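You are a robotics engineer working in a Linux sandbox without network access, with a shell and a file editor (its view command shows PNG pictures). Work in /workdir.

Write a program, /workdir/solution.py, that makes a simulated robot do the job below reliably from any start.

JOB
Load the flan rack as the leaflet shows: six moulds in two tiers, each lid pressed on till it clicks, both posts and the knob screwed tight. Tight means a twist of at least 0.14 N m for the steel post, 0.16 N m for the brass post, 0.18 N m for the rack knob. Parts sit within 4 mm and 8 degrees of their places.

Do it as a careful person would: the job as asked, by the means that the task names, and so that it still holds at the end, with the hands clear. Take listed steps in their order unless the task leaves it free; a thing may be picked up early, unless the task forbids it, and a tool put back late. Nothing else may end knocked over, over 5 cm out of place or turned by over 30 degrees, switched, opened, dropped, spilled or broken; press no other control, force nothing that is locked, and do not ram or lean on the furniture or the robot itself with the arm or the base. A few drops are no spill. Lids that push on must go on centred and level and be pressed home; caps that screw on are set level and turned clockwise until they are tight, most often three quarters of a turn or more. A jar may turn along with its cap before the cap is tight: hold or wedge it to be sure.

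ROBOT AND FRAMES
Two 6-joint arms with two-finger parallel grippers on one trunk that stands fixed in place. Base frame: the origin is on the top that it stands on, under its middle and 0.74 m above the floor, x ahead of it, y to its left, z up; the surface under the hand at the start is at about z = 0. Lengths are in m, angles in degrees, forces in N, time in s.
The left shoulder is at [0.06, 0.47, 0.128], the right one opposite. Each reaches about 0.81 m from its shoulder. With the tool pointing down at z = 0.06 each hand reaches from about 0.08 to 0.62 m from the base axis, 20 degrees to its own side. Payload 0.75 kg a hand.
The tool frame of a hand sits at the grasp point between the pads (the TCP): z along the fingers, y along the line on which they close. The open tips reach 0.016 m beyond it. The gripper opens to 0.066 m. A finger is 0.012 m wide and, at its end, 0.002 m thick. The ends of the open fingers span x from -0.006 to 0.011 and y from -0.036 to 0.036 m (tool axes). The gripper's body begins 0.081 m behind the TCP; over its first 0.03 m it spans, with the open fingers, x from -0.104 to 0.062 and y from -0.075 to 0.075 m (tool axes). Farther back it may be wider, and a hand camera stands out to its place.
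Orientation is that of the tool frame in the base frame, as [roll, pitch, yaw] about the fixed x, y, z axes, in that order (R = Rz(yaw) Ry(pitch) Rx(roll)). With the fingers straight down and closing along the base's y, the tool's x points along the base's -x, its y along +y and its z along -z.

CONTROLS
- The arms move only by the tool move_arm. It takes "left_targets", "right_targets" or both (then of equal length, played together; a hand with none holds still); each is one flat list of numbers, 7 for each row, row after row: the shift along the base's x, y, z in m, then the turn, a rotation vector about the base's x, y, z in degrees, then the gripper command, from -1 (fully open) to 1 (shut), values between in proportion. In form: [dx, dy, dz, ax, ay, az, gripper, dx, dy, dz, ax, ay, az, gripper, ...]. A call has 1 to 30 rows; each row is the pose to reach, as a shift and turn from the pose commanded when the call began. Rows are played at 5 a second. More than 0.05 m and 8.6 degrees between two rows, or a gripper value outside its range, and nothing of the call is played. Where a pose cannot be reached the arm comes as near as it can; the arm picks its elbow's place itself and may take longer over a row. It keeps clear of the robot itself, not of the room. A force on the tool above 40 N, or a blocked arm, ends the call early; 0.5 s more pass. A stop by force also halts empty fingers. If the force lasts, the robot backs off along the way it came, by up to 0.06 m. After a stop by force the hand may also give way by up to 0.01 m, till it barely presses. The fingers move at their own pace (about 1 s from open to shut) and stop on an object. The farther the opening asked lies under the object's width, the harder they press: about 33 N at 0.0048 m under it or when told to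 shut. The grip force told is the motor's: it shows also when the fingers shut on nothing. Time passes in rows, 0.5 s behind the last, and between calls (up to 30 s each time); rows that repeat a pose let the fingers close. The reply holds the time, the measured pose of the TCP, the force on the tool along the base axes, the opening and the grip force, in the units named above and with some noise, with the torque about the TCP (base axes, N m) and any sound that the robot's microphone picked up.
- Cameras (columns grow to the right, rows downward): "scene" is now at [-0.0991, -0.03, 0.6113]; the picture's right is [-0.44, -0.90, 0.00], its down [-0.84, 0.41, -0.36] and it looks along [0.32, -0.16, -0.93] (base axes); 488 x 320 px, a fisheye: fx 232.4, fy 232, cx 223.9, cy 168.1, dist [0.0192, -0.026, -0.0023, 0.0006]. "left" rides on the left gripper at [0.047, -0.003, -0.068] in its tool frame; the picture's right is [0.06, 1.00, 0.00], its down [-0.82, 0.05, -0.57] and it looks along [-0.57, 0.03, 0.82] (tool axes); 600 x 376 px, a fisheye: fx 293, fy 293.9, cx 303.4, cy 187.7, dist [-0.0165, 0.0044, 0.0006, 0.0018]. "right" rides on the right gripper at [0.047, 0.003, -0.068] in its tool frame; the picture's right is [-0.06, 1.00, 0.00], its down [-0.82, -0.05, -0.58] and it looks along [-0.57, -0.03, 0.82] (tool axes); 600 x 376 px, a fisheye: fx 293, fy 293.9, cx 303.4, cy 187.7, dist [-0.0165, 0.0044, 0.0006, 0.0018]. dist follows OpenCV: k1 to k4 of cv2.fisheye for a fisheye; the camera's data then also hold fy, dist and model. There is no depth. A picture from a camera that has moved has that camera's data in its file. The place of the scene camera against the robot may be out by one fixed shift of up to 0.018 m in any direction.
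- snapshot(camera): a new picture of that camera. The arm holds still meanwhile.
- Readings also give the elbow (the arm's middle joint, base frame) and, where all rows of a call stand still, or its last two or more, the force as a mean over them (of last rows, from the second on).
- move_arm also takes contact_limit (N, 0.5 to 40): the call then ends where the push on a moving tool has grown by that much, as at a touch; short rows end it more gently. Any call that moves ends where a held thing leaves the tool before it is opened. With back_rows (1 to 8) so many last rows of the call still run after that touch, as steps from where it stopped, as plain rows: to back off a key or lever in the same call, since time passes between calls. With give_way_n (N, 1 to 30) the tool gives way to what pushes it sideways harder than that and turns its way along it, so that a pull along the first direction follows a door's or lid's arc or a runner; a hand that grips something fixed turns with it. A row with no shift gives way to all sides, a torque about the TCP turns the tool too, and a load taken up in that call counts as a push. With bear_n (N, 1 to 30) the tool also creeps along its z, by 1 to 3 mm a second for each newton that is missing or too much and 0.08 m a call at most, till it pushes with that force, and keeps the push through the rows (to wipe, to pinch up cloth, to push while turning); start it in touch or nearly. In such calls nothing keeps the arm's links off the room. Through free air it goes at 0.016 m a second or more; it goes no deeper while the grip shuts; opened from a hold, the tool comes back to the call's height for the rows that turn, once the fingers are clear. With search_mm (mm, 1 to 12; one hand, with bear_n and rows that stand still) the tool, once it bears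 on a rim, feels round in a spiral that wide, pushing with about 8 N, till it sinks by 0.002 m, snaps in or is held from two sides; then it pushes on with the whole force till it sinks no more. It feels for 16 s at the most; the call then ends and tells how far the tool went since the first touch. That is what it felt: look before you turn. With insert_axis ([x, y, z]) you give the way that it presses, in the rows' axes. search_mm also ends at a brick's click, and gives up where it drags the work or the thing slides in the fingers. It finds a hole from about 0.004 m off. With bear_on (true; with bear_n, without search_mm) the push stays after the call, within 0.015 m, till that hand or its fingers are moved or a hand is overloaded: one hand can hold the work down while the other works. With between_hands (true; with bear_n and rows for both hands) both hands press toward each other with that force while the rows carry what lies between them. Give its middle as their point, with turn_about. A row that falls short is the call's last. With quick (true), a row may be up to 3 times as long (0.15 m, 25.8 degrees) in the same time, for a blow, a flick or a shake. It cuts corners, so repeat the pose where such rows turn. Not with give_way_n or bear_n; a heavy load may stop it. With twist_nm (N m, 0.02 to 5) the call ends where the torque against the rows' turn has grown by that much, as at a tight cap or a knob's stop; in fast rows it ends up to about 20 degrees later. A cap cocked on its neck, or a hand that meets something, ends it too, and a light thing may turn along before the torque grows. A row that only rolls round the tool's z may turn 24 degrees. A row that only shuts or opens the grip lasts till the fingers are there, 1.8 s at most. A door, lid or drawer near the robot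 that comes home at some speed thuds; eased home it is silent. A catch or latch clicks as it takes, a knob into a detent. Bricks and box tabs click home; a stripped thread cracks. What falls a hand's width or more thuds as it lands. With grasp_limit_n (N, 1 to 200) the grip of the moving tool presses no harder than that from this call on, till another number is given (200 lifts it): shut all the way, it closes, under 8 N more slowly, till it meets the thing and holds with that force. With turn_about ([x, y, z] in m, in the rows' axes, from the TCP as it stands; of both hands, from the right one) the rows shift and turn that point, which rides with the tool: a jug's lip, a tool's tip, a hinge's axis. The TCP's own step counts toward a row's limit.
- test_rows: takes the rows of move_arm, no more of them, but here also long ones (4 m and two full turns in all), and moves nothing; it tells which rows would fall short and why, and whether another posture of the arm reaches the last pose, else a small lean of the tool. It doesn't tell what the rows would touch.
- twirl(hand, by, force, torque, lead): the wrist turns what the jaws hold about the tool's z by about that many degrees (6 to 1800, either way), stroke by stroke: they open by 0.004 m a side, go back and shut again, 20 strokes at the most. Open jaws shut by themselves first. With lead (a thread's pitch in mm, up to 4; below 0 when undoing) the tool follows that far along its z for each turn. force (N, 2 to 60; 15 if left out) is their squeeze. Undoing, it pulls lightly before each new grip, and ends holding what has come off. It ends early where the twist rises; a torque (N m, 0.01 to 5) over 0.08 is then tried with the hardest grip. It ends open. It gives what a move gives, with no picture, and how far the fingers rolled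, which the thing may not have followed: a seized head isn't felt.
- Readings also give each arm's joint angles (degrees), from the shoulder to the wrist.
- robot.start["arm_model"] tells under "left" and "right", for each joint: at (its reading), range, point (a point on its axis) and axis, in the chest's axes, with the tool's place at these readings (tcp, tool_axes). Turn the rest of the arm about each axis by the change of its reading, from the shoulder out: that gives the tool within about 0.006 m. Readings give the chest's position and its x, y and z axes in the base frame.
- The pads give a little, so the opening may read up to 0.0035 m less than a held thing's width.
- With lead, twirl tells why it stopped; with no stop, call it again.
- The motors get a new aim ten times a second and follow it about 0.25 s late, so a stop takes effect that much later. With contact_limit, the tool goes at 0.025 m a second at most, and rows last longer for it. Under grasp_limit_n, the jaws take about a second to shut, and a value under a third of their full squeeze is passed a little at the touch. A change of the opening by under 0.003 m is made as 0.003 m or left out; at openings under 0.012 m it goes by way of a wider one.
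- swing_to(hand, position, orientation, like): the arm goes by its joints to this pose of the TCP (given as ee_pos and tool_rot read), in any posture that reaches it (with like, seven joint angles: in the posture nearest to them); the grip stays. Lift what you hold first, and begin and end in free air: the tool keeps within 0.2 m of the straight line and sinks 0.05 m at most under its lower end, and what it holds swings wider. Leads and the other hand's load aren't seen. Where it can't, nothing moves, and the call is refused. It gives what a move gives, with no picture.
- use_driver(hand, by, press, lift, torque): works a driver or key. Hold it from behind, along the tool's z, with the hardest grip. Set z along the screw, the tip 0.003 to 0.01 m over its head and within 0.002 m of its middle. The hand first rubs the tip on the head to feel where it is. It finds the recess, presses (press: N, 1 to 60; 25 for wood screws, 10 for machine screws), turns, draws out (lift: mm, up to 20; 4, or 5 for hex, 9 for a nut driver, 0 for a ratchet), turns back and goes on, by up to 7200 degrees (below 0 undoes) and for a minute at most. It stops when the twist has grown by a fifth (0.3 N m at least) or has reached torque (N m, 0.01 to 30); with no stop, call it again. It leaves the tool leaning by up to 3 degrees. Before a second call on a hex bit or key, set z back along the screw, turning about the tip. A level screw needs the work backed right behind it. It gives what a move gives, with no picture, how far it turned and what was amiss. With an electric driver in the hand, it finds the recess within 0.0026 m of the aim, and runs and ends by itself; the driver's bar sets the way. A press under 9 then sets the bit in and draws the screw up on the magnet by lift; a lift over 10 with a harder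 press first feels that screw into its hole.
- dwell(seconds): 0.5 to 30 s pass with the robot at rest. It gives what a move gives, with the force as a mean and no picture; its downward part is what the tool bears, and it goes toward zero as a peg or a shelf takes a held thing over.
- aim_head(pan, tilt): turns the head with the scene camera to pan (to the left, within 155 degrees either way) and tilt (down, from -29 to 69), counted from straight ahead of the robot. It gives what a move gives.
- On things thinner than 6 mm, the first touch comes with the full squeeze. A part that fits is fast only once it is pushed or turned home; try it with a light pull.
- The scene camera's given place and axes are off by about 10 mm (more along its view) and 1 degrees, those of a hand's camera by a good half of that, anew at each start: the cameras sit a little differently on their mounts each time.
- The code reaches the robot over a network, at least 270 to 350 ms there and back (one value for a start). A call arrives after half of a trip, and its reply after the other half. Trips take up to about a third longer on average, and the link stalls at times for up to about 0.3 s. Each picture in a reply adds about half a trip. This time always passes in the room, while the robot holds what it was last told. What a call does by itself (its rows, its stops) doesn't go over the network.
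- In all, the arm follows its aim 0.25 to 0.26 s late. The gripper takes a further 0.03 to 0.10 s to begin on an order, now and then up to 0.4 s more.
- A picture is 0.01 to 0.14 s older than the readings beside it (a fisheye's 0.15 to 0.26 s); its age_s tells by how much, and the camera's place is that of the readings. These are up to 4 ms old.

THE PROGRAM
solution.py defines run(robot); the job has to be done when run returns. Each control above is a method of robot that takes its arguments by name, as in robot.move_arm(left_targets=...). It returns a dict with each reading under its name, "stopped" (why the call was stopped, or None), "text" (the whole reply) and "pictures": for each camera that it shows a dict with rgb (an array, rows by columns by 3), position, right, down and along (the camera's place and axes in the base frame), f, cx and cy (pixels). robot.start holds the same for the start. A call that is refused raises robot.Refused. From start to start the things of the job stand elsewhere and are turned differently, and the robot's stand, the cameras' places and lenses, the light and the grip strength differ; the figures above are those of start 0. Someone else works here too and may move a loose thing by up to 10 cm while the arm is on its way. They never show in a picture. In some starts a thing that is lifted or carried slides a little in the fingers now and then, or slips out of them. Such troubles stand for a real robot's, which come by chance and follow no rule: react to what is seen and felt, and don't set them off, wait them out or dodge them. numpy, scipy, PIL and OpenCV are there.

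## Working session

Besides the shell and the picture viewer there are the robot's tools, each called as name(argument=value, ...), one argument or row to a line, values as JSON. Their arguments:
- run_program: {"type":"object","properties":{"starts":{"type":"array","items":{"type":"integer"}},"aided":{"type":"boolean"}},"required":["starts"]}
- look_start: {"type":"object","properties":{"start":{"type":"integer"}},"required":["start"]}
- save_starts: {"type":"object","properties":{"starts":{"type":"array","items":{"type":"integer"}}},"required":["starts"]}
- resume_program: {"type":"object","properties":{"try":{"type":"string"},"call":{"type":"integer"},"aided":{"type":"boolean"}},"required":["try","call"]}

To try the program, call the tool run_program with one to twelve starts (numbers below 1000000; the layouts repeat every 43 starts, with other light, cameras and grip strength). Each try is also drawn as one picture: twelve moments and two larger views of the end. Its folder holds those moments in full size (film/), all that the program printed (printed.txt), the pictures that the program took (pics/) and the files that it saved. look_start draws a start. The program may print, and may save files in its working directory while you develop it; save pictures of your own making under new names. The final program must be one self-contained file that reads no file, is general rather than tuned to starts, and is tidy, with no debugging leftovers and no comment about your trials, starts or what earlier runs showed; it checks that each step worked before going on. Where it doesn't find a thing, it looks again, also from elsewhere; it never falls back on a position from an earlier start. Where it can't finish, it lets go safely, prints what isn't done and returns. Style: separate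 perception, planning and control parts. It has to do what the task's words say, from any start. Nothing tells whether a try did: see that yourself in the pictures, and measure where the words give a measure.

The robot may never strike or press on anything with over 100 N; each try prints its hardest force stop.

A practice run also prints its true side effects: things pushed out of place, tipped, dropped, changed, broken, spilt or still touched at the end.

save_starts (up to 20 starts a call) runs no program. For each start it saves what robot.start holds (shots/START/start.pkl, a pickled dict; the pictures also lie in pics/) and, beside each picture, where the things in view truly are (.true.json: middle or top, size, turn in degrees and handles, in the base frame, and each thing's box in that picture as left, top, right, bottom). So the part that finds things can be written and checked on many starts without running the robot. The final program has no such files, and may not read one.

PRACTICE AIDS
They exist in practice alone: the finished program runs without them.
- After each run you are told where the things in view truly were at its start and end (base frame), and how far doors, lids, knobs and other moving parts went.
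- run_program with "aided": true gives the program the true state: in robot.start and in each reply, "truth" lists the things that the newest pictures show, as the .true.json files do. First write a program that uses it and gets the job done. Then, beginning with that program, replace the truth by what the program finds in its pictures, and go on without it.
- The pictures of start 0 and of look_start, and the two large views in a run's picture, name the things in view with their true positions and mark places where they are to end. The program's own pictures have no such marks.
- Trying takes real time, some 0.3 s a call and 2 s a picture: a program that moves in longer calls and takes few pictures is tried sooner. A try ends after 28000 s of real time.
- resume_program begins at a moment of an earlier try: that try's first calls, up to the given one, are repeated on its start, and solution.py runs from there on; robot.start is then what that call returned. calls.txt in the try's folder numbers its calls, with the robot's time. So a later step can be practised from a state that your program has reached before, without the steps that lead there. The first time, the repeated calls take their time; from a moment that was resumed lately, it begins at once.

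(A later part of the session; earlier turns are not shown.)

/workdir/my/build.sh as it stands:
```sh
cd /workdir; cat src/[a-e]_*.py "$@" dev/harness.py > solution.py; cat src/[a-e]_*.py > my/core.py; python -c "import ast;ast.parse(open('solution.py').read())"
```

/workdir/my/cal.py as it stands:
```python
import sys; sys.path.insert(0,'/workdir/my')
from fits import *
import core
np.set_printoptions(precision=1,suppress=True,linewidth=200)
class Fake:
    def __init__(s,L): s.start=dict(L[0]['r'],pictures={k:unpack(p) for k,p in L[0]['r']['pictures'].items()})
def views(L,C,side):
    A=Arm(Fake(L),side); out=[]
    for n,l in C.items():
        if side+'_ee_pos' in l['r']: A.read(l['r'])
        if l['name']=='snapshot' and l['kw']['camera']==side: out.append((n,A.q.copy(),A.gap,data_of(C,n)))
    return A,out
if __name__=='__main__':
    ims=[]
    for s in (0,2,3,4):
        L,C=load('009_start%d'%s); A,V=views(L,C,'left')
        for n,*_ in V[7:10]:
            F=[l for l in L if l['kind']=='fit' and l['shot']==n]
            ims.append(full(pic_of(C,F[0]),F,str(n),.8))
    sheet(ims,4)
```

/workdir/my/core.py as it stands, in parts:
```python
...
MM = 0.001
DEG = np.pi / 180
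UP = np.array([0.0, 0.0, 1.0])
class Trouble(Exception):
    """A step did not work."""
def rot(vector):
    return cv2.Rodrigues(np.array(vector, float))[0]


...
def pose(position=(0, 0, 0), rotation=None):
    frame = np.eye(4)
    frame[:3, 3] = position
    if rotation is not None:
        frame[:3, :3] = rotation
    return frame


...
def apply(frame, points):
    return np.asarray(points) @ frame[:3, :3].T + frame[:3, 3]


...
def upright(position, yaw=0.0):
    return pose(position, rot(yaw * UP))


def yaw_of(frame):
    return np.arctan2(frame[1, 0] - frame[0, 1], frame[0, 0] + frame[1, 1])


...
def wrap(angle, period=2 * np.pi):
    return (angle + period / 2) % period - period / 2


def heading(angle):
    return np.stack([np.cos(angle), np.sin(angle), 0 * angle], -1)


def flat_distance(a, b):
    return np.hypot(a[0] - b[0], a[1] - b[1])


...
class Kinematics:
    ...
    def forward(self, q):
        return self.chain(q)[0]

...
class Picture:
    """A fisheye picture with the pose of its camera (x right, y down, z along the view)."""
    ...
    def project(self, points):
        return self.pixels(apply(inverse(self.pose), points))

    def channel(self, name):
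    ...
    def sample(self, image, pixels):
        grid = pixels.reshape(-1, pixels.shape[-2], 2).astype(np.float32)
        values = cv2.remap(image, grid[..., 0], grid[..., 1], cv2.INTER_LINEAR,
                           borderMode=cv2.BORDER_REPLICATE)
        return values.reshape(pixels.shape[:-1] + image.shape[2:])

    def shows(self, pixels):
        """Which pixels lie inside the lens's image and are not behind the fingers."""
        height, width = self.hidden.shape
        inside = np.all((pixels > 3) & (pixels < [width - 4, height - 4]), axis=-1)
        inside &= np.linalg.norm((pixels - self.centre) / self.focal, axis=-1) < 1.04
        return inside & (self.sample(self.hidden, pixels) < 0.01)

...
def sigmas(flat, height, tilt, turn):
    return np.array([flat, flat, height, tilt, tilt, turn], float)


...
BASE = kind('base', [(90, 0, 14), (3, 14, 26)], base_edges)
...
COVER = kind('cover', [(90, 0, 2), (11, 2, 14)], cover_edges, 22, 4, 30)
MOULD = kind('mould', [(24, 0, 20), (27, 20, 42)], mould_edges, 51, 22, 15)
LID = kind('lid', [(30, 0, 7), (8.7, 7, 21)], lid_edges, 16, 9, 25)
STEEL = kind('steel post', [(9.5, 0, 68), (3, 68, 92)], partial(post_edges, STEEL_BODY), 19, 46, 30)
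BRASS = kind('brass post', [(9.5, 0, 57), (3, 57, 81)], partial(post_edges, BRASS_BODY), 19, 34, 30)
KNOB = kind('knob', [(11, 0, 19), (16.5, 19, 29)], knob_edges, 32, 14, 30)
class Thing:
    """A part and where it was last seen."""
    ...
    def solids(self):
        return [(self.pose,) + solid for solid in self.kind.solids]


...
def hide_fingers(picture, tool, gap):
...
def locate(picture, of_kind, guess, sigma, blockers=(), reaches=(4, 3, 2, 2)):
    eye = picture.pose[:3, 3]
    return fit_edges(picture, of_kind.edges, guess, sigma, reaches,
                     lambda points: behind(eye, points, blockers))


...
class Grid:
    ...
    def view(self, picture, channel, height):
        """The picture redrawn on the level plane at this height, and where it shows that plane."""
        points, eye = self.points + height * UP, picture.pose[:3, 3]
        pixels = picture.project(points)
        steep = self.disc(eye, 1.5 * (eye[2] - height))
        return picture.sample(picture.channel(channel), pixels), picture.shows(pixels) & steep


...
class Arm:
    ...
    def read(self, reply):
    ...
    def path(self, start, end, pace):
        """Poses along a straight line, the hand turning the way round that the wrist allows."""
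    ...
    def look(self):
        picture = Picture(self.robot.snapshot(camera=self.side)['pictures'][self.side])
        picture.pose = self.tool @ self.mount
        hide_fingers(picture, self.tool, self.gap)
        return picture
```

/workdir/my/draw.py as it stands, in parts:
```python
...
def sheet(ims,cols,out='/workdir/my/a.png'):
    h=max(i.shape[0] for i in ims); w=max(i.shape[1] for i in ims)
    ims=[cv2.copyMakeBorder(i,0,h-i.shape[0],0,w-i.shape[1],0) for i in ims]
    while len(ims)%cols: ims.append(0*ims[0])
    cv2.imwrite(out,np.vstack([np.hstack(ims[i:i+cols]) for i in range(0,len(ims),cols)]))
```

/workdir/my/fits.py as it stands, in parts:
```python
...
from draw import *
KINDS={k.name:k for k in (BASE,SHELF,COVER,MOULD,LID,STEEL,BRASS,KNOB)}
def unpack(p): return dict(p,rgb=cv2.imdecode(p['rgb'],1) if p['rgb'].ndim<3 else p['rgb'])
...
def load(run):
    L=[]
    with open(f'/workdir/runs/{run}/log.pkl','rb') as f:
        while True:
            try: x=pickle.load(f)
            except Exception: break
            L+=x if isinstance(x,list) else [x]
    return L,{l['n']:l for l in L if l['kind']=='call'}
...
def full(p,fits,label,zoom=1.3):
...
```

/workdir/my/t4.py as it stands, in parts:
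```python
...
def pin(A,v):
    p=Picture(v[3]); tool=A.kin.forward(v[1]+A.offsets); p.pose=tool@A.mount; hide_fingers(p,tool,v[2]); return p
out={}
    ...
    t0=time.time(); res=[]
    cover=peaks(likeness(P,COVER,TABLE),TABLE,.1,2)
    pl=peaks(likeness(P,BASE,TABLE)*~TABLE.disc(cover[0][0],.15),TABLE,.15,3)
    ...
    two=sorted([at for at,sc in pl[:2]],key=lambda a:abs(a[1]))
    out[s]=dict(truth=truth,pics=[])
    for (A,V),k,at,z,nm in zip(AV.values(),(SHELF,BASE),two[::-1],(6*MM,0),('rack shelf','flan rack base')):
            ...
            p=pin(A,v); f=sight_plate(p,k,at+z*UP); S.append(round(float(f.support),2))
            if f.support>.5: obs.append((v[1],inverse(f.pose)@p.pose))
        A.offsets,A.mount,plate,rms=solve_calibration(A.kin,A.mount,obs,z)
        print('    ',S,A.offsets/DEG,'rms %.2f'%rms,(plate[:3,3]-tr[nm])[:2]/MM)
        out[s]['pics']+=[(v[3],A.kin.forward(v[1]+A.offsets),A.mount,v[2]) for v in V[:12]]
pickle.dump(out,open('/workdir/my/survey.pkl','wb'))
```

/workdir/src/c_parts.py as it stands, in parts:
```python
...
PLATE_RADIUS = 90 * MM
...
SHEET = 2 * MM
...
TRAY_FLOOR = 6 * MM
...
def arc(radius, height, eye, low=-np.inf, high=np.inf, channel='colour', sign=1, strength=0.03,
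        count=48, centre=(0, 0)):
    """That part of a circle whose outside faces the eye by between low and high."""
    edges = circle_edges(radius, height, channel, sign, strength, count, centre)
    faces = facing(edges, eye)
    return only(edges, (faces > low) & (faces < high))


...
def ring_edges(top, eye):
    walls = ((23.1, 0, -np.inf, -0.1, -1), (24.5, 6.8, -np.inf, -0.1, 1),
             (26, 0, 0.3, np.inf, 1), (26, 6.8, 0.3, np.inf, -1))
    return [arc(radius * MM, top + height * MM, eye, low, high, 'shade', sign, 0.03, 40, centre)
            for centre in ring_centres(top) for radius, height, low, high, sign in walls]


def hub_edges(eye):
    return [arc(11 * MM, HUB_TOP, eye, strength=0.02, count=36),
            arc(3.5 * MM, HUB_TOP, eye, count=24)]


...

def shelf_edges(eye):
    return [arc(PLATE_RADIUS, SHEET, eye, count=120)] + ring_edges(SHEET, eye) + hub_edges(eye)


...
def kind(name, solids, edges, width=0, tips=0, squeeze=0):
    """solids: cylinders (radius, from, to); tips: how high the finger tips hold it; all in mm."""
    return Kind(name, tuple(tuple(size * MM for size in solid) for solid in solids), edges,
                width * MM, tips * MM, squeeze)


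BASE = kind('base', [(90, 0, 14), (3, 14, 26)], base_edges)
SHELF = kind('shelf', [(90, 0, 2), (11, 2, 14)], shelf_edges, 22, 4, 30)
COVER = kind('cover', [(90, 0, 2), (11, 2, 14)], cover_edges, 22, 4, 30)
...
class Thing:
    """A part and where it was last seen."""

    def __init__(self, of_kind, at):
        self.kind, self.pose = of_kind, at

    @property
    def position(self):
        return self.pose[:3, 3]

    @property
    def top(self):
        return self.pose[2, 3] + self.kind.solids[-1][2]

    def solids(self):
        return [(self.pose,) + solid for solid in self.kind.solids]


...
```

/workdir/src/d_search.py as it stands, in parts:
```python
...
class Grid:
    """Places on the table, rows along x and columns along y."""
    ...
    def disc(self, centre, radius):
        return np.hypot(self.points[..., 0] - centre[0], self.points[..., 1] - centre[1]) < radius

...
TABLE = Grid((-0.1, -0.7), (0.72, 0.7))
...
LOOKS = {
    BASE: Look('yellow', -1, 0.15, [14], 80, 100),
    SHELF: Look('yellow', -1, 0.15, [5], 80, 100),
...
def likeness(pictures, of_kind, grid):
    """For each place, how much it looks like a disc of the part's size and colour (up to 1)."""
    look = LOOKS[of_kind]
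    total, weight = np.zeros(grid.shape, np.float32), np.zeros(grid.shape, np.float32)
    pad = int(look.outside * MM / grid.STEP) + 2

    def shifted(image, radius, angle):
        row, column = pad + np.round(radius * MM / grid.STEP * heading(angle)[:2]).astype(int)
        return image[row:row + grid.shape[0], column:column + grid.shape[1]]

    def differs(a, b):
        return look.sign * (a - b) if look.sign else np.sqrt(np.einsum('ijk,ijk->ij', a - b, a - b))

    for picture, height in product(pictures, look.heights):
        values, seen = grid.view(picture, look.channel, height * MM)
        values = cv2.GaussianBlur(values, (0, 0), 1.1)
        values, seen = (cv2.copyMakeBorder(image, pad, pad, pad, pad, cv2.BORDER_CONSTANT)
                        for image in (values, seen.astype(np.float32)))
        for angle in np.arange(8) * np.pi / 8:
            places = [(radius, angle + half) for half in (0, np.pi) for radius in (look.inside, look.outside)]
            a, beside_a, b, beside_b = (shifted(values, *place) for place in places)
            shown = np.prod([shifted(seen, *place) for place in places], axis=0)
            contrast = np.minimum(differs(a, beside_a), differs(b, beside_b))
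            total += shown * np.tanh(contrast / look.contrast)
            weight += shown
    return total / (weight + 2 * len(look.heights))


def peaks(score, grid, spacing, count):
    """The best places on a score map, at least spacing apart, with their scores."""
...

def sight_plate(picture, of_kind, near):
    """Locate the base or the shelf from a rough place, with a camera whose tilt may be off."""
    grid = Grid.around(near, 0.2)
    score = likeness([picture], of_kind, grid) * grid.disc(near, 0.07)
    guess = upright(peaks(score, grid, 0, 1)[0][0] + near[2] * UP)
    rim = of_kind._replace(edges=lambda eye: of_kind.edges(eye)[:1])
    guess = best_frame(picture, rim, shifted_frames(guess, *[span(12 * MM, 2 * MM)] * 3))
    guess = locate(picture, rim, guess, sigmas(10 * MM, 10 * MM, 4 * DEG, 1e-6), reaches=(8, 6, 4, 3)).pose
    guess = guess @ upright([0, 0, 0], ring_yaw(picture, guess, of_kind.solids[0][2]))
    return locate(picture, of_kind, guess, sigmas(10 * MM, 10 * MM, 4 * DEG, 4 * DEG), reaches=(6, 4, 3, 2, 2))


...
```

```bash
cd /workdir && cat >> src/d_search.py <<'EOF'


def find_plates(pictures):
    """Rough places of the base and the shelf: the two ringed plates, the base nearer the middle."""
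    fits = []
    for picture in pictures:
        for place, score in peaks(likeness([picture], SHELF, TABLE), TABLE, 0.15, 3):
            if score > 0.35:
                fits.append(sight_plate(picture, RINGED, place + TRAY_FLOOR * UP))
    places = []
    for fit in sorted(fits, key=lambda fit: -fit.support):
        if fit.support > 0.5 and all(flat_distance(fit.pose[:3, 3], place) > 0.15 for place in places):
            places.append(fit.pose[:3, 3] * [1, 1, 0])
    if len(places) < 2:
        raise Trouble('the base and the shelf are not both in view')
    return sorted(places[:2], key=lambda place: abs(place[1]))
EOF
python - <<'EOF'
s=open('/workdir/src/c_parts.py').read()
s=s.replace("""def shelf_edges(eye):
    return [arc(PLATE_RADIUS, SHEET, eye, count=120)] + ring_edges(SHEET, eye) + hub_edges(eye)
""","""def ringed_edges(eye):
    return [arc(PLATE_RADIUS, SHEET, eye, count=120)] + ring_edges(SHEET, eye)


def shelf_edges(eye):
    return ringed_edges(eye) + hub_edges(eye)
""")
s=s.replace("SHELF = kind(","RINGED = kind('base or shelf', [(90, 0, 2)], ringed_edges)\nSHELF = kind(")
open('/workdir/src/c_parts.py','w').write(s)
s=open('/workdir/my/t4.py').read()
a=s.index("    cover=peaks"); b=s.index("    out[s]=dict")
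s=s[:a]+"""    log=[]; sp=sight_plate
    def spy(p,k,at):
        f=sp(p,k,at); d,nm=min((flat_distance(f.pose[:3,3],c),nm) for nm,c in tr.items() if 'rack' in nm); log.append((nm.split()[-1][0] if d<.06 else '?',round(100*f.support))); return f
    core.sight_plate=spy
    two=find_plates(P); core.sight_plate=sp
    print(s,'%.1fs'%(time.time()-t0),' '.join('%s%d'%l for l in sorted(log)))
"""+s[b:]
s=s.replace("            if f.support>.5: obs","            if f.support<.5: bad.append(full(p,[dict(name=k.name,fit=f,blockers=[])],str(s),.8))\n            if f.support>.5: obs").replace("out={}","out={}; bad=[]")+"if bad: sheet(bad,4)\n"
open('/workdir/my/t4.py','w').write(s)
EOF
sh my/build.sh; python my/t4.py
```

```text
Traceback (most recent call last):
  File "/workdir/my/t4.py", line 24, in <module>
    two=find_plates(P); core.sight_plate=sp
  File "/workdir/my/core.py", line 677, in find_plates
    fits.append(sight_plate(picture, RINGED, place + TRAY_FLOOR * UP))
                ~~~~~~~~~~~^^^^^^^^^^^^^^^^^^^^^^^^^^^^^^^^^^^^^^^^^^
  File "/workdir/my/t4.py", line 22, in spy
    f=sp(p,k,at); d,nm=min((flat_distance(f.pose[:3,3],c),nm) for nm,c in tr.items() if 'rack' in nm); log.append((nm.split()[-1][0] if d<.06 else '?',round(100*f.support))); return f
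  File "/workdir/my/core.py", line 636, in sight_plate
    score = likeness([picture], of_kind, grid) * grid.disc(near, 0.07)
            ~~~~~~~~^^^^^^^^^^^^^^^^^^^^^^^^^^
  File "/workdir/my/core.py", line 597, in likeness
    look = LOOKS[of_kind]
           ~~~~~^^^^^^^^^
KeyError: Kind(name='base or shelf', solids=((0.09, 0.0, 0.002),), edges=<function ringed_edges at 0x7f38a065eac0>, width=0.0, tips=0.0, squeeze=0)
```

```bash
cd /workdir && sed -i "s/    BASE: Look('yellow', -1, 0.15, \[14\], 80, 100),/    RINGED: Look('yellow', -1, 0.15, [11], 80, 100),\n    BASE: Look('yellow', -1, 0.15, [14], 80, 100),/" src/d_search.py && sed -i 's/^KINDS={k.name:k for k in (BASE,/KINDS={k.name:k for k in (RINGED,BASE,/' my/fits.py && sh my/build.sh; python my/t4.py
```

```text
0 3.4s ?15 ?16 ?32 b84 b86 b89 b90 b91 b93 b95 c39 c42 c43 c43 c47 c56 c75 s19 s25 s73 s74 s76 s78 s79
     [0.8, 0.78, 0.84, 0.79, 0.12] [-0.  -0.3  0.4  0.9 -0.1 -1.5] rms 0.52 [-2.4 -2.4]
     [0.87, 0.84, 0.93, 0.83, 0.89] [ 0.   0.1 -0.2 -2.  -1.1  2.3] rms 0.49 [ 8.3 -4.6]
2 3.3s ?16 ?20 ?23 b40 b88 b88 b88 b88 b90 b91 b95 c37 c37 c39 c42 c45 c49 s17 s67 s70 s73 s75 s80
     [0.79, 0.75, 0.8, 0.83, 0.79] [-0.  -0.1  0.   1.6 -1.5 -0.8] rms 0.56 [ 3.3 -3.5]
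     [0.85, 0.89, 0.9, 0.87, 0.87] [ 0.   0.4  0.1 -1.4 -0.8 -1.6] rms 0.41 [ 5.  -2.2]
3 3.2s ?16 ?18 ?27 b82 b84 b85 b86 b88 b89 b91 c38 c39 c42 c42 c46 c48 s15 s67 s71 s77 s77 s78
     [0.78, 0.76, 0.81, 0.83, 0.84] [-0.  -0.2  0.2  2.6 -0.1  1.7] rms 0.61 [-3.4 -6.8]
     [0.83, 0.84, 0.8, 0.83, 0.86] [-0.   0.4 -0.5  1.1 -0.1 -0.4] rms 0.80 [0.7 4.1]
4 2.9s ?14 ?19 ?23 b86 b87 b88 b88 b90 c34 c36 c43 c50 c51 s15 s71 s74 s75 s78 s84
     [0.86, 0.2, 0.78, 0.86, 0.78] [-0.  -0.   0.1  2.   0.3 -2.7] rms 0.43 [-4.1 -5. ]
     [0.84, 0.81, 0.82, 0.84, 0.9] [-0.   0.1  0.   1.3 -2.6 -2.3] rms 0.80 [5.5 3.1]
5 3.3s ?13 ?19 ?24 b29 b78 b78 b78 b86 b87 b88 b90 c39 c39 c39 c41 c44 c53 s63 s71 s71 s75 s78 s79
     [0.76, 0.76, 0.73, 0.81, 0.77] [ 0.  -0.2  0.4 -2.   0.4 -1. ] rms 1.11 [-1.2  4.9]
     [0.81, 0.87, 0.75, 0.83, 0.82] [-0.  -0.   0.1  1.6 -0.  -0.8] rms 0.85 [-4.   2.9]
7 3.0s ?14 ?16 ?19 ?24 b61 b86 b86 b91 b96 c22 c37 c38 c38 c42 c58 s18 s68 s71 s78 s78
     [0.8, 0.2, 0.81, 0.84, 0.82] [-0.  -0.1  0.   3.3 -1.2  1.9] rms 0.63 [ 0.5 -8.7]
     [0.83, 0.93, 0.87, 0.88, 0.86] [ 0.   0.1  0.  -2.4  2.6 -3. ] rms 0.72 [-4.  -5.4]
9 3.1s ?9 ?17 ?17 ?21 ?23 b44 b89 b89 b90 c35 c35 c37 c37 c50 c51 s10 s68 s75 s78 s79 s81
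     [0.8, 0.74, 0.77, 0.9, 0.81] [-0.  -0.1  0.   2.   0.8  2.8] rms 0.56 [-5.9 -5.6]
     [0.86, 0.9, 0.85, 0.83, 0.87] [-0.   0.2  0.2 -0.3  0.8 -5.8] rms 0.84 [-2.6  0.3]
11 3.1s ?10 ?12 ?18 ?18 ?18 b52 b84 b85 b87 b95 c38 c38 c39 c47 c51 s76 s76 s77 s79 s80 s83
     [0.8, 0.77, 0.86, 0.9, 0.84] [-0.  -0.1  0.2  0.2 -0.1 -0.1] rms 0.55 [-0.9 -0.5]
     [0.79, 0.82, 0.76, 0.83, 0.82] [-0.1 -0.2 -0.4  5.6 -1.9 -3.6] rms 0.93 [-3.7 12.3]
12 2.8s ?13 ?25 b89 b89 b91 b94 c18 c23 c25 c38 c44 c44 s15 s72 s75 s76 s78 s79 s79
     [0.79, 0.75, 0.8, 0.8, 0.81] [-0.  -0.4  0.4  1.   1.4 -0.8] rms 0.62 [-7.6 -1.7]
     [0.83, 0.81, 0.88, 0.84, 0.88] [ 0.1  0.4 -0.4 -4.  -0.1 -2.3] rms 0.70 [ 7.7 -7.6]
14 3.5s ?10 ?17 ?17 ?18 ?25 b14 b30 b77 b81 b83 b87 b88 b90 c16 c37 c41 c42 c49 c49 s65 s66 s72 s74 s75
     [0.77, 0.74, 0.76, 0.78, 0.79] [ 0.  -0.2  0.2 -0.2 -2.  -0.6] rms 0.59 [6.2 1.1]
     [0.86, 0.85, 0.83, 0.85, 0.91] [-0.   0.1 -0.1  0.3  1.5  2.9] rms 0.60 [-5.1  1.3]
16 2.8s ?22 ?23 b77 b84 b87 b92 c18 c32 c33 c38 c39 c42 s22 s74 s77 s78 s80 s81 s90
     [0.79, 0.76, 0.79, 0.86, 0.83] [-0.  -0.   0.1  1.3  0.3 -1.4] rms 0.70 [-2.7 -3.1]
     [0.79, 0.81, 0.76, 0.72, 0.8] [ 0.1  0.5 -0.2 -3.   1.  -2.5] rms 1.05 [ 2.6 -5.6]
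18 2.6s ?19 ?22 b87 b87 b88 b92 c26 c37 c38 c39 c46 c50 s65 s69 s71 s73 s77
     [0.82, 0.19, 0.78, 0.83, 0.8] [-0.1 -0.  -0.1  3.4  1.5  0.4] rms 0.49 [-8.6 -8.5]
     [0.79, 0.88, 0.85, 0.8, 0.86] [ 0.1  0.5 -0.1 -4.7  1.  -2.1] rms 0.96 [ 5.9 -9. ]
```

View /workdir/my/a.png

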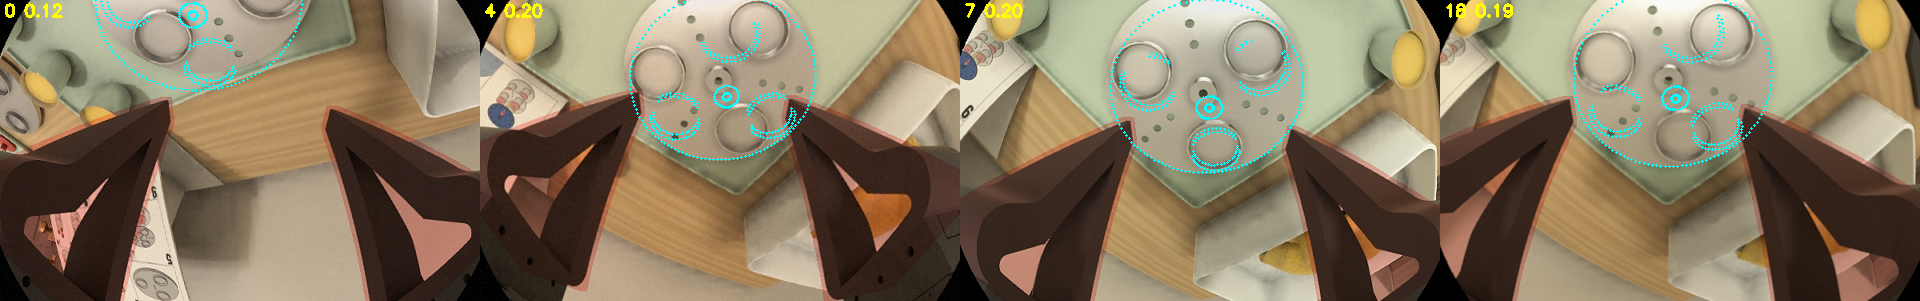

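```bash
cd /workdir && python - <<'EOF'
s=open('/workdir/src/d_search.py').read()
s=s.replace("""            if score > 0.35:
                fits""","""            if score > 0.35 and colour_at(picture, 'warm', place, 50 * MM) > -0.15:
                fits""")
s=s.replace("""def sight_plate(""",'''def colour_at(picture, channel, place, radius):
    around = place + radius * heading(np.arange(12) * 30 * DEG)
    return np.median(picture.sample(picture.channel(channel), picture.project(around)))


def sight_plate(''')
s+='''

def shoulder_errors(shoulders, sightings):
    """The turn of each arm about its shoulder that brings their sightings of one plate together."""
    slopes = np.array([[*np.cross(UP, seen[:3, 3] - shoulder)[:2], 1] for shoulder, seen in zip(shoulders, sightings)])
    miss = np.r_[(sightings[1] - sightings[0])[:2, 3], wrap(yaw_of(sightings[1]) - yaw_of(sightings[0]), 120 * DEG)]
    noise = np.array([2 * MM, 2 * MM, 0.6 * DEG])
    system = np.vstack([slopes.T * [1, -1] / noise[:, None], np.eye(2) / (1.5 * DEG)])
    return np.linalg.lstsq(system, np.r_[miss / noise, 0, 0], rcond=None)[0]
'''
open('/workdir/src/d_search.py','w').write(s)
s=open('/workdir/my/t4.py').read()
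s=s.replace("    print(s,'%.1fs'","    if 0: print(s,'%.1fs'").replace("        print('    ',S","        if 0: print('    ',S")
a=s.index("        out[s]['pics']+="); b=s.index("pickle.dump")
s=s[:a]+"""    (AL,VL),(AR,VR)=AV.values()
    fs=[(sight_plate(p,BASE,plate[:3,3]),p) for p in (pin(AL,v) for v in VL[:7]) if p.shows(p.project(plate[None,:3,3]))[0]]
    f,p=max(fs,key=lambda f:f[0].support*np.trace(f[0].information)**.5)
    from scipy.optimize import minimize
    seen=locate(p,BASE,upright(p.pose[:3,3]+(f.pose[:3,3]-p.pose[:3,3])*p.pose[2,3]/(p.pose[2,3]-f.pose[2,3]),yaw_of(f.pose)),sigmas(5*MM,2*MM,.4*DEG,3*DEG))
    d=shoulder_errors([AL.kin.shoulder,AR.kin.shoulder],[seen.pose,plate])
    for A,e in zip((AL,AR),d): A.offsets[0]+=e*np.sign(A.kin.axes[0,2])
    turn=lambda A,e,T: pose(A.kin.shoulder,rot(e*UP))@pose(-A.kin.shoulder)@T
    tb=tr['flan rack base']
    print(s,len(fs),'%.2f %.2f'%(f.support,seen.support),'z %.1f %.1f'%(f.pose[2,3]/MM,seen.pose[2,3]/MM),d/DEG,'before',(seen.pose[:2,3]-tb[:2])/MM,(plate[:2,3]-tb[:2])/MM,'after',(turn(AL,d[0],seen.pose)[:2,3]-tb[:2])/MM,(turn(AR,d[1],plate)[:2,3]-tb[:2])/MM,'shelf',(turn(AL,d[0],shelfT)[:2,3]-tr['rack shelf'][:2])/MM)
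    out[s]['base']=turn(AR,d[1],plate)
    out[s]['pics']=[(v[3],A.kin.forward(v[1]+A.offsets),A.mount,v[2]) for A,V in AV.values() for v in V[:12]]
"""+s[b:]
s=s.replace("        if 0: print('    ',S","        if k is SHELF: shelfT=plate\n        if 0: print('    ',S")
open('/workdir/my/t4.py','w').write(s)
EOF
sh my/build.sh; python my/t4.py
```

```text
0 2 0.88 0.86 z -0.5 -0.5 [0.4 1.1] before [-2.9 -2.2] [ 8.3 -4.6] after [ 0.7 -0.4] [0.8 0.5] shelf [-1.2 -0.1]
2 3 0.83 0.84 z 0.0 -0.1 [0.3 0.2] before [ 0.7 -2.3] [ 5.  -2.2] after [ 3.2 -1.2] [ 3.2 -1.2] shelf [ 4.2 -1.9]
3 4 0.81 0.79 z -2.0 -1.8 [ 1.2 -0.4] before [-7.9 -6.4] [0.7 4.1] after [3.4 0.3] [3.6 1.8] shelf [0.6 0.4]
4 2 0.85 0.86 z 0.3 0.4 [ 1.1 -0.1] before [-5.7 -4. ] [5.5 3.1] after [6.1 1.3] [6.3 2.6] shelf [0.7 1.8]
5 4 0.80 0.82 z 0.4 0.3 [-0.7 -0.2] before [4.3 3.6] [-4.   2.9] after [-2.4  0.9] [-2.5  2. ] shelf [-3.4  1. ]
7 5 0.91 0.91 z 0.8 0.3 [-0.1  0.3] before [-5.1 -6.2] [-4.  -5.4] after [-6.2 -6.6] [-6.2 -4.4] shelf [ 0.1 -9.5]
9 4 0.83 0.84 z -1.7 -1.7 [ 0.7 -0. ] before [-9.5 -3.5] [-2.6  0.3] after [-2.4 -1.6] [-2.3  0.2] shelf [-3.  -1.6]
11 3 0.81 0.79 z 0.1 0.1 [ 0.7 -1.4] before [-0.3  0.5] [-3.7 12.3] after [6.1 3.3] [5.9 6.7] shelf [1.3 3.6]
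12 4 0.88 0.88 z -0.3 -0.2 [0.4 1.8] before [-7.6 -1.8] [ 7.7 -7.6] after [-3.7 -0.6] [-3.6 -1.2] shelf [-6.   0.5]
14 3 0.75 0.78 z -0.0 -0.5 [-1.  -0.5] before [8.  3.9] [-5.1  1.3] after [-1.5 -1.7] [-1.6 -1.4] shelf [ 2.9 -4.6]
16 2 0.91 0.91 z -1.0 -0.7 [0.1 0.7] before [-3.7 -3.4] [ 2.6 -5.6] after [-2.5 -2.8] [-2.4 -2.3] shelf [-2.3 -2.3]
18 3 0.83 0.76 z -0.5 -1.0 [1.1 1.7] before [-16.3  -6.7] [ 5.9 -9. ] after [-6.2 -3.1] [-6.  -2.7] shelf [-5.  -2.2]
```

```bash
cd /workdir && cat >> src/d_search.py <<'EOF'


def hide_things(picture, things):
    mask = np.zeros(picture.hidden.shape, np.uint8)
    around = heading(np.arange(24) * 15 * DEG)
    for thing in things:
        for frame, radius, low, high in thing.solids():
            rims = np.vstack([(radius + 3 * MM) * around + height * UP for height in (low, high)])
            hull = cv2.convexHull(picture.project(apply(frame, rims)).round().astype(np.int32))
            cv2.fillConvexPoly(mask, hull, 1)
    picture.hidden = np.maximum(picture.hidden, mask)
EOF
cat > my/t5.py <<'EOF'
import sys,time; sys.path.insert(0,'/workdir/my')
from cal import *
np.set_printoptions(precision=1)
D=pickle.load(open('/workdir/my/survey.pkl','rb'))
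def pics(s,sel=None):
    P=[]
    for i,(d,tool,mount,gap) in enumerate(D[s]['pics']):
        if i%12<7:
            p=Picture(d); p.pose=tool@mount; hide_fingers(p,tool,gap); P.append(p)
    return P
NAMES={COVER:'rack cover',SHELF:'rack shelf',MOULD:'flan mould',LID:'mould lid',STEEL:'steel post'}
def truths(s,k):
    T=D[s]['truth']
    if k in NAMES: return [np.array(t['centre']) for t in T if t['name']==NAMES[k]]
    dy=[t['centre'][1]-.168 for t in T if t['name']=='steel post'][0]
    return [np.array([.312,-.304+dy,0])] if k is BRASS else []
if __name__=='__main__':
  for s in D:
    P=pics(s); t0=time.time(); o=[]
    for p in P: hide_things(p,[Thing(BASE,D[s]['base'])])
    for k,n in ((COVER,1),(SHELF,1),(MOULD,6),(LID,6),(KNOB,1),(BRASS,1),(STEEL,1)):
        pk=peaks(likeness(P,k,TABLE),TABLE,1.5*k.solids[0][0]+.01,n+2)
        T=truths(s,k)
        err=[min([flat_distance(a,t) for t in T]+[9])*1000 for a,_ in pk]
        o.append('%s %.2f/%.2f%s e%s'%(k.name[:2],pk[n-1][1],pk[n][1],('(%.2f,%.2f)'%tuple(pk[n][0][:2]) if pk[n][1]>.7*pk[n-1][1] else ''),'%d'%max(err[:n]) if T else '(%.2f,%.2f)'%tuple(pk[0][0][:2])))
        for p in P: hide_things(p,[Thing(k,upright(a+.003*UP)) for a,_ in pk[:n]])
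    print(s,'%.0fs'%(time.time()-t0),' | '.join(o))
EOF
sh my/build.sh; python my/t5.py
```

```text
0 11s co 0.79/0.21 e4 | sh 0.68/0.37 e6 | mo 0.63/0.23 e4 | li 0.58/0.18 e5 | kn 0.56/0.36 e(0.42,-0.30) | br 0.75/0.71(0.53,-0.11) e5 | st 0.87/0.80(0.54,0.09) e350
2 10s co 0.79/0.37 e6 | sh 0.70/0.36 e10 | mo 0.68/0.31 e7 | li 0.62/0.17 e7 | kn 0.59/0.53(0.58,0.07) e(0.42,-0.31) | br 0.77/0.71(0.53,-0.11) e8 | st 0.84/0.80(0.53,0.08) e350
3 10s co 0.79/0.18 e4 | sh 0.72/0.44 e4 | mo 0.78/0.30 e4 | li 0.57/0.17 e6 | kn 0.63/0.53(0.57,0.08) e(0.42,-0.30) | br 0.77/0.70(0.52,-0.11) e2 | st 0.87/0.79(0.53,0.09) e342
4 10s co 0.74/0.34 e12 | sh 0.67/0.33 e10 | mo 0.53/0.26 e5 | li 0.63/0.12 e11 | kn 0.61/0.40 e(0.42,-0.35) | br 0.78/0.71(0.54,-0.14) e8 | st 0.83/0.82(0.54,0.06) e336
5 10s co 0.78/0.31 e2 | sh 0.70/0.42 e1 | mo 0.71/0.27 e5 | li 0.63/0.17 e3 | kn 0.65/0.53(0.58,0.09) e(0.41,-0.30) | br 0.76/0.68(0.53,-0.10) e2 | st 0.84/0.80(0.53,0.11) e336
7 10s co 0.78/0.26 e8 | sh 0.71/0.41 e7 | mo 0.64/0.26 e8 | li 0.82/0.14 e11 | kn 0.48/0.38(0.57,0.06) e(0.51,-0.36) | br 0.75/0.72(0.52,-0.12) e14 | st 0.89/0.80(0.53,0.13) e347
9 9s co 0.77/0.31 e4 | sh 0.68/0.38 e2 | mo 0.70/0.28 e5 | li 0.62/0.09 e2 | kn 0.44/0.35(0.04,-0.47) e(0.52,-0.38) | br 0.79/0.73(0.52,-0.16) e5 | st 0.86/0.80(0.55,-0.20) e346
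11 10s co 0.76/0.23 e12 | sh 0.73/0.37 e7 | mo 0.65/0.28 e8 | li 0.82/0.20 e12 | kn 0.60/0.53(0.58,0.08) e(0.42,-0.29) | br 0.77/0.69(0.20,0.62) e10 | st 0.84/0.78(0.03,0.01) e342
12 9s co 0.77/0.33 e2 | sh 0.68/0.37 e4 | mo 0.59/0.29 e6 | li 0.61/0.09 e4 | kn 0.63/0.47(0.15,-0.58) e(0.41,-0.35) | br 0.79/0.72(0.53,-0.14) e5 | st 0.87/0.79(0.55,-0.18) e331
14 10s co 0.79/0.16 e4 | sh 0.69/0.40 e6 | mo 0.80/0.29 e4 | li 0.57/0.16 e5 | kn 0.61/0.55(0.58,0.09) e(0.41,-0.30) | br 0.75/0.71(0.53,-0.09) e5 | st 0.85/0.80(0.53,0.10) e336
16 10s co 0.78/0.21 e4 | sh 0.72/0.32 e4 | mo 0.75/0.42 e5 | li 0.58/0.17 e5 | kn 0.64/0.57(0.57,0.07) e(0.41,-0.30) | br 0.76/0.68(0.21,0.62) e6 | st 0.83/0.82(0.54,-0.10) e344
18 10s co 0.79/0.28 e4 | sh 0.69/0.39 e1 | mo 0.69/0.28 e8 | li 0.54/0.19 e4 | kn 0.60/0.55(0.57,0.07) e(0.41,-0.31) | br 0.76/0.67(0.52,-0.11) e6 | st 0.84/0.78(0.54,-0.14) e348
```

```bash
cd /workdir && cat > my/t6.py <<'EOF'
from t5 import *
ims=[]
for s in (4,7,11):
    P=pics(s)
    V=[TABLE.view(p,'colour',3*MM) for p in P]
    import warnings; warnings.simplefilter('ignore')
    med=np.nan_to_num(np.nanmedian([np.where(m[...,None],v,np.nan) for v,m in V],0))
    ims.append(np.ascontiguousarray(med[::-1,::-1,::-1]).astype(np.uint8))
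    Y=[TABLE.view(p,'yellow',3*MM) for p in P]
    y=np.nan_to_num(np.nanmedian([np.where(m,v,np.nan) for v,m in Y],0),nan=-1)
    ims.append(cv2.applyColorMap((np.clip((y+.1)/1.1,0,1)*255).astype(np.uint8)[::-1,::-1],cv2.COLORMAP_TURBO))
sheet(ims,2)
for s in D:
    P=pics(s); o=[]
    for ps in (P[:7],P[7:]):
        for nm,at in (('wood',(.14,-.05,0)),('tray',(.3,.22,.006) if ps is not P[7:] and ps[0] is P[0] else (.28,-.4,.006)),('leaf',(.6,-.05,.11))):
            at=np.array(at); v=[(colour_at(p,'yellow',at,.015),colour_at(p,'red',at,.015)) for p in ps if p.shows(p.project(at[None]))[0]]
            o.append('%s %.2f %.2f'%(nm,*np.median(v,0)) if v else '')
    print(s,' | '.join(o))
EOF
cd my; python t6.py
```

```text
0 wood 0.47 0.29 | tray 0.35 -0.03 | leaf 0.18 0.08 | wood 0.53 0.29 | tray 0.40 -0.03 | leaf 0.22 0.08
2 wood 0.55 0.29 | tray 0.44 -0.03 | leaf 0.27 0.10 | wood 0.55 0.26 | tray 0.40 -0.05 | leaf 0.23 0.06
3 wood 0.50 0.23 | tray 0.36 -0.09 | leaf 0.18 0.04 | wood 0.50 0.22 | tray 0.34 -0.09 | leaf 0.17 0.03
4 wood 0.51 0.34 | tray 0.40 0.02 | leaf 0.25 0.15 | wood 0.53 0.30 | tray 0.42 -0.02 | leaf 0.23 0.10
5 wood 0.48 0.21 | tray 0.35 -0.09 | leaf 0.14 0.00 | wood 0.45 0.26 | tray 0.31 -0.05 | leaf 0.05 0.00
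7 wood 0.51 0.23 | tray 0.41 -0.07 | leaf 0.23 0.05 | wood 0.52 0.28 | tray 0.40 -0.02 | leaf 0.20 0.07
9 wood 0.51 0.25 | tray 0.39 -0.06 | leaf 0.23 0.06 | wood 0.54 0.30 | tray 0.42 -0.02 | leaf 0.25 0.10
11 wood 0.54 0.28 | tray 0.43 -0.04 | leaf 0.25 0.08 | wood 0.55 0.31 | tray -0.06 1.03 | leaf 0.25 0.10
12 wood 0.49 0.20 | tray 0.36 -0.09 | leaf 0.20 0.03 | wood 0.51 0.31 | tray 0.42 -0.01 | leaf 0.23 0.11
14 wood 0.55 0.26 | tray 0.43 -0.06 | leaf 0.26 0.06 | wood 0.56 0.24 | tray 0.45 -0.07 | leaf 0.24 0.05
16 wood 0.52 0.29 | tray 0.43 -0.02 | leaf 0.24 0.10 | wood 0.55 0.29 | tray 0.43 -0.03 | leaf 0.26 0.09
18 wood 0.53 0.27 | tray 0.44 -0.04 | leaf 0.26 0.08 | wood 0.52 0.28 | tray 0.02 0.88 | leaf 0.20 0.06
```

View /workdir/my/a.png

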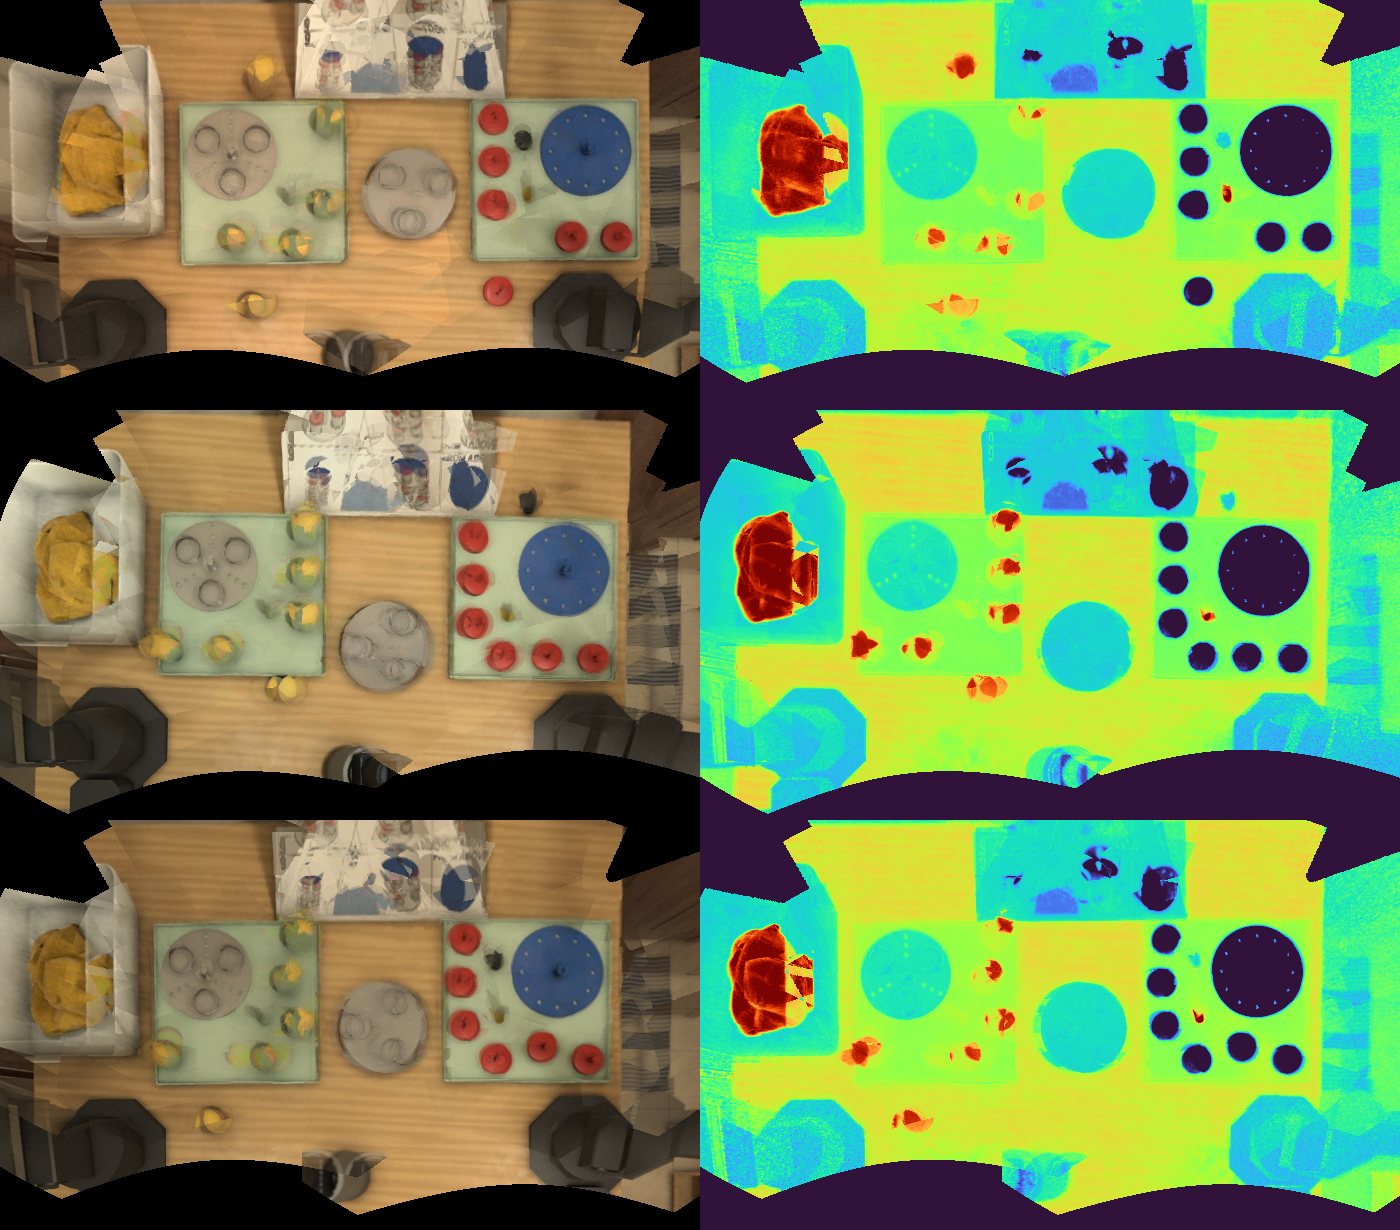

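```bash
cd /workdir && python - <<'EOF'
s=open('/workdir/src/d_search.py').read()
s=s.replace("""            contrast = np.minimum(differs(a, beside_a), differs(b, beside_b))
""","""            contrast = np.minimum(differs(a, beside_a), differs(b, beside_b))
            if not look.sign:
                contrast -= 0.5 * differs(beside_a, beside_b)
""")
s+='''

def grown(mask, distance):
    """The mask widened by this distance; narrowed if it is negative."""
    if distance < 0:
        return ~grown(~mask, -distance)
    return cv2.distanceTransform((~mask).astype(np.uint8), cv2.DIST_L2, 5) * Grid.STEP <= distance


class Ground:
    """What covers the table: bare wood, trays, or something else that has to be kept clear of."""

    def __init__(self, pictures, things):
        seen_by, floor_by, tray_by = np.zeros((3,) + TABLE.shape)
        views = [(picture.camera, *TABLE.view(picture, 'yellow', 3 * MM), TABLE.view(picture, 'red', 3 * MM)[0])
                 for picture in pictures]
        for camera in {view[0] for view in views}:
            own = [view[1:] for view in views if view[0] == camera]
            colours = np.vstack([np.c_[yellow[seen], red[seen]] for yellow, seen, red in own])
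            wood = np.median(colours[(colours[:, 0] > 0.38) & (colours[:, 1] > 0.14)], axis=0)
            for yellow, seen, red in own:
                floor = seen & (cv2.blur(yellow, (3, 3)) > wood[0] - 0.2)
                seen_by += seen
                floor_by += floor
                tray_by += floor & (cv2.blur(red, (3, 3)) < wood[1] - 0.17)
        floor = floor_by > 0.4 * seen_by
        tray = floor & (tray_by > 0.5 * floor_by)
        for thing in things:
            floor |= TABLE.disc(thing.position, thing.radius + 10 * MM)
        labels = cv2.connectedComponents(grown(floor, -6 * MM).astype(np.uint8))[1]
        table = labels == 1 + np.bincount(labels.ravel())[1:].argmax()
        self.table = grown(grown(table, 31 * MM), -25 * MM)
        self.tray = grown(grown(tray, -4 * MM), 4 * MM) & self.table
        self.wood = floor & self.table & ~tray
        self.foreign = grown(grown((seen_by > 0) & ~self.table, -10 * MM), 10 * MM)

    def level(self, thing):
        """The height of what the thing stands on, judged by what lies around it."""
        around = TABLE.disc(thing.position, thing.radius + 20 * MM) & ~TABLE.disc(thing.position, thing.radius + 10 * MM)
        return TRAY_FLOOR if self.tray[around].sum() > self.wood[around].sum() else 0.0
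'''
open('/workdir/src/d_search.py','w').write(s)
s=open('/workdir/src/c_parts.py').read()
s=s.replace("""    @property
    def top(self):""","""    @property
    def radius(self):
        return max(solid[0] for solid in self.kind.solids)

    @property
    def top(self):""")
open('/workdir/src/c_parts.py','w').write(s)
s=open('/workdir/my/t5.py').read()
s=s.replace("p=Picture(d); p.pose","p=Picture(d); p.camera=i//12; p.pose")
s=s[:s.index("if __name__")]+'''
if __name__=='__main__':
  ims=[]
  for s in D:
    P=pics(s); t0=time.time(); o=[]; things=[Thing(BASE,D[s]['base'])]; G=None
    for p in P: hide_things(p,things)
    for k,n in ((COVER,1),(SHELF,1),(MOULD,6),(LID,6),(KNOB,1),(BRASS,1),(STEEL,1)):
        if k is KNOB: G=Ground(P,things)
        sc=likeness(P,k,TABLE)
        if G: sc=sc*grown(G.table,-8*MM)
        pk=peaks(sc,TABLE,1.5*k.solids[0][0]+.01,n+2)
        T=truths(s,k)
        err=[min([flat_distance(a,t) for t in T]+[9])*1000 for a,_ in pk]
        if G: o.append('%s %.2f/%.2f%s e%s'%(k.name[:2],pk[n-1][1],pk[n][1],('(%.2f,%.2f)'%tuple(pk[n][0][:2]) if pk[n][1]>.7*pk[n-1][1] else ''),'%d'%max(err[:n]) if T else '(%.2f,%.2f)'%tuple(pk[0][0][:2])))
        new=[Thing(k,upright(a+.003*UP)) for a,_ in pk[:n]]; things+=new
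        for p in P: hide_things(p,new)
    print(s,'%.0fs'%(time.time()-t0),' | '.join(o))
    im=np.zeros(TABLE.shape+(3,),np.uint8); im[G.table]=(90,90,90); im[G.wood]=(60,130,190); im[G.tray]=(120,190,120); im[G.foreign]=(200,60,60)
    for t in things: im[TABLE.disc(t.position,t.radius)]=(0,0,255) if G.level(t) else (255,255,255)
    ims.append(cv2.resize(im[::-1,::-1],None,fx=.6,fy=.6,interpolation=cv2.INTER_AREA))
  sheet(ims,4)
'''
open('/workdir/my/t5.py','w').write(s)
EOF
sh my/build.sh; python my/t5.py
```

```text
0 11s kn 0.56/0.35 e(0.42,-0.30) | br 0.52/0.44(0.20,0.63) e7 | st 0.48/0.45(0.20,0.61) e300
2 11s kn 0.59/0.34 e(0.42,-0.31) | br 0.56/0.40(0.21,0.63) e8 | st 0.47/0.45(0.31,-0.13) e230
3 11s kn 0.63/0.36 e(0.42,-0.30) | br 0.52/0.52(0.20,0.62) e4 | st 0.57/0.53(0.32,-0.03) e307
4 11s kn 0.61/0.33 e(0.42,-0.35) | br 0.60/0.55(0.20,0.59) e10 | st 0.61/0.55(0.28,-0.07) e468
5 13s kn 0.65/0.35 e(0.41,-0.30) | br 0.53/0.43(0.25,-0.16) e1 | st 0.62/0.56(0.25,-0.13) e325
7 13s kn 0.48/0.34(0.17,0.16) e(0.51,-0.36) | br 0.46/0.45(0.30,-0.31) e184 | st 0.54/0.50(0.28,-0.24) e314
9 13s kn 0.44/0.34(0.31,-0.36) e(0.52,-0.38) | br 0.59/0.44(0.24,-0.06) e6 | st 0.59/0.51(0.25,-0.05) e205
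11 14s kn 0.60/0.35 e(0.42,-0.29) | br 0.52/0.52(0.32,-0.30) e938 | st 0.56/0.51(0.26,-0.15) e470
12 15s kn 0.63/0.47(0.15,-0.58) e(0.41,-0.35) | br 0.59/0.45(0.21,-0.06) e5 | st 0.57/0.55(0.27,-0.19) e221
14 13s kn 0.61/0.34 e(0.41,-0.30) | br 0.49/0.43(0.40,-0.02) e6 | st 0.49/0.49(0.35,-0.13) e221
16 12s kn 0.64/0.34 e(0.41,-0.30) | br 0.54/0.51(0.21,0.62) e5 | st 0.55/0.52(0.32,-0.13) e480
18 11s kn 0.60/0.34 e(0.41,-0.31) | br 0.55/0.52(0.20,0.61) e8 | st 0.60/0.55(0.24,-0.13) e325
```

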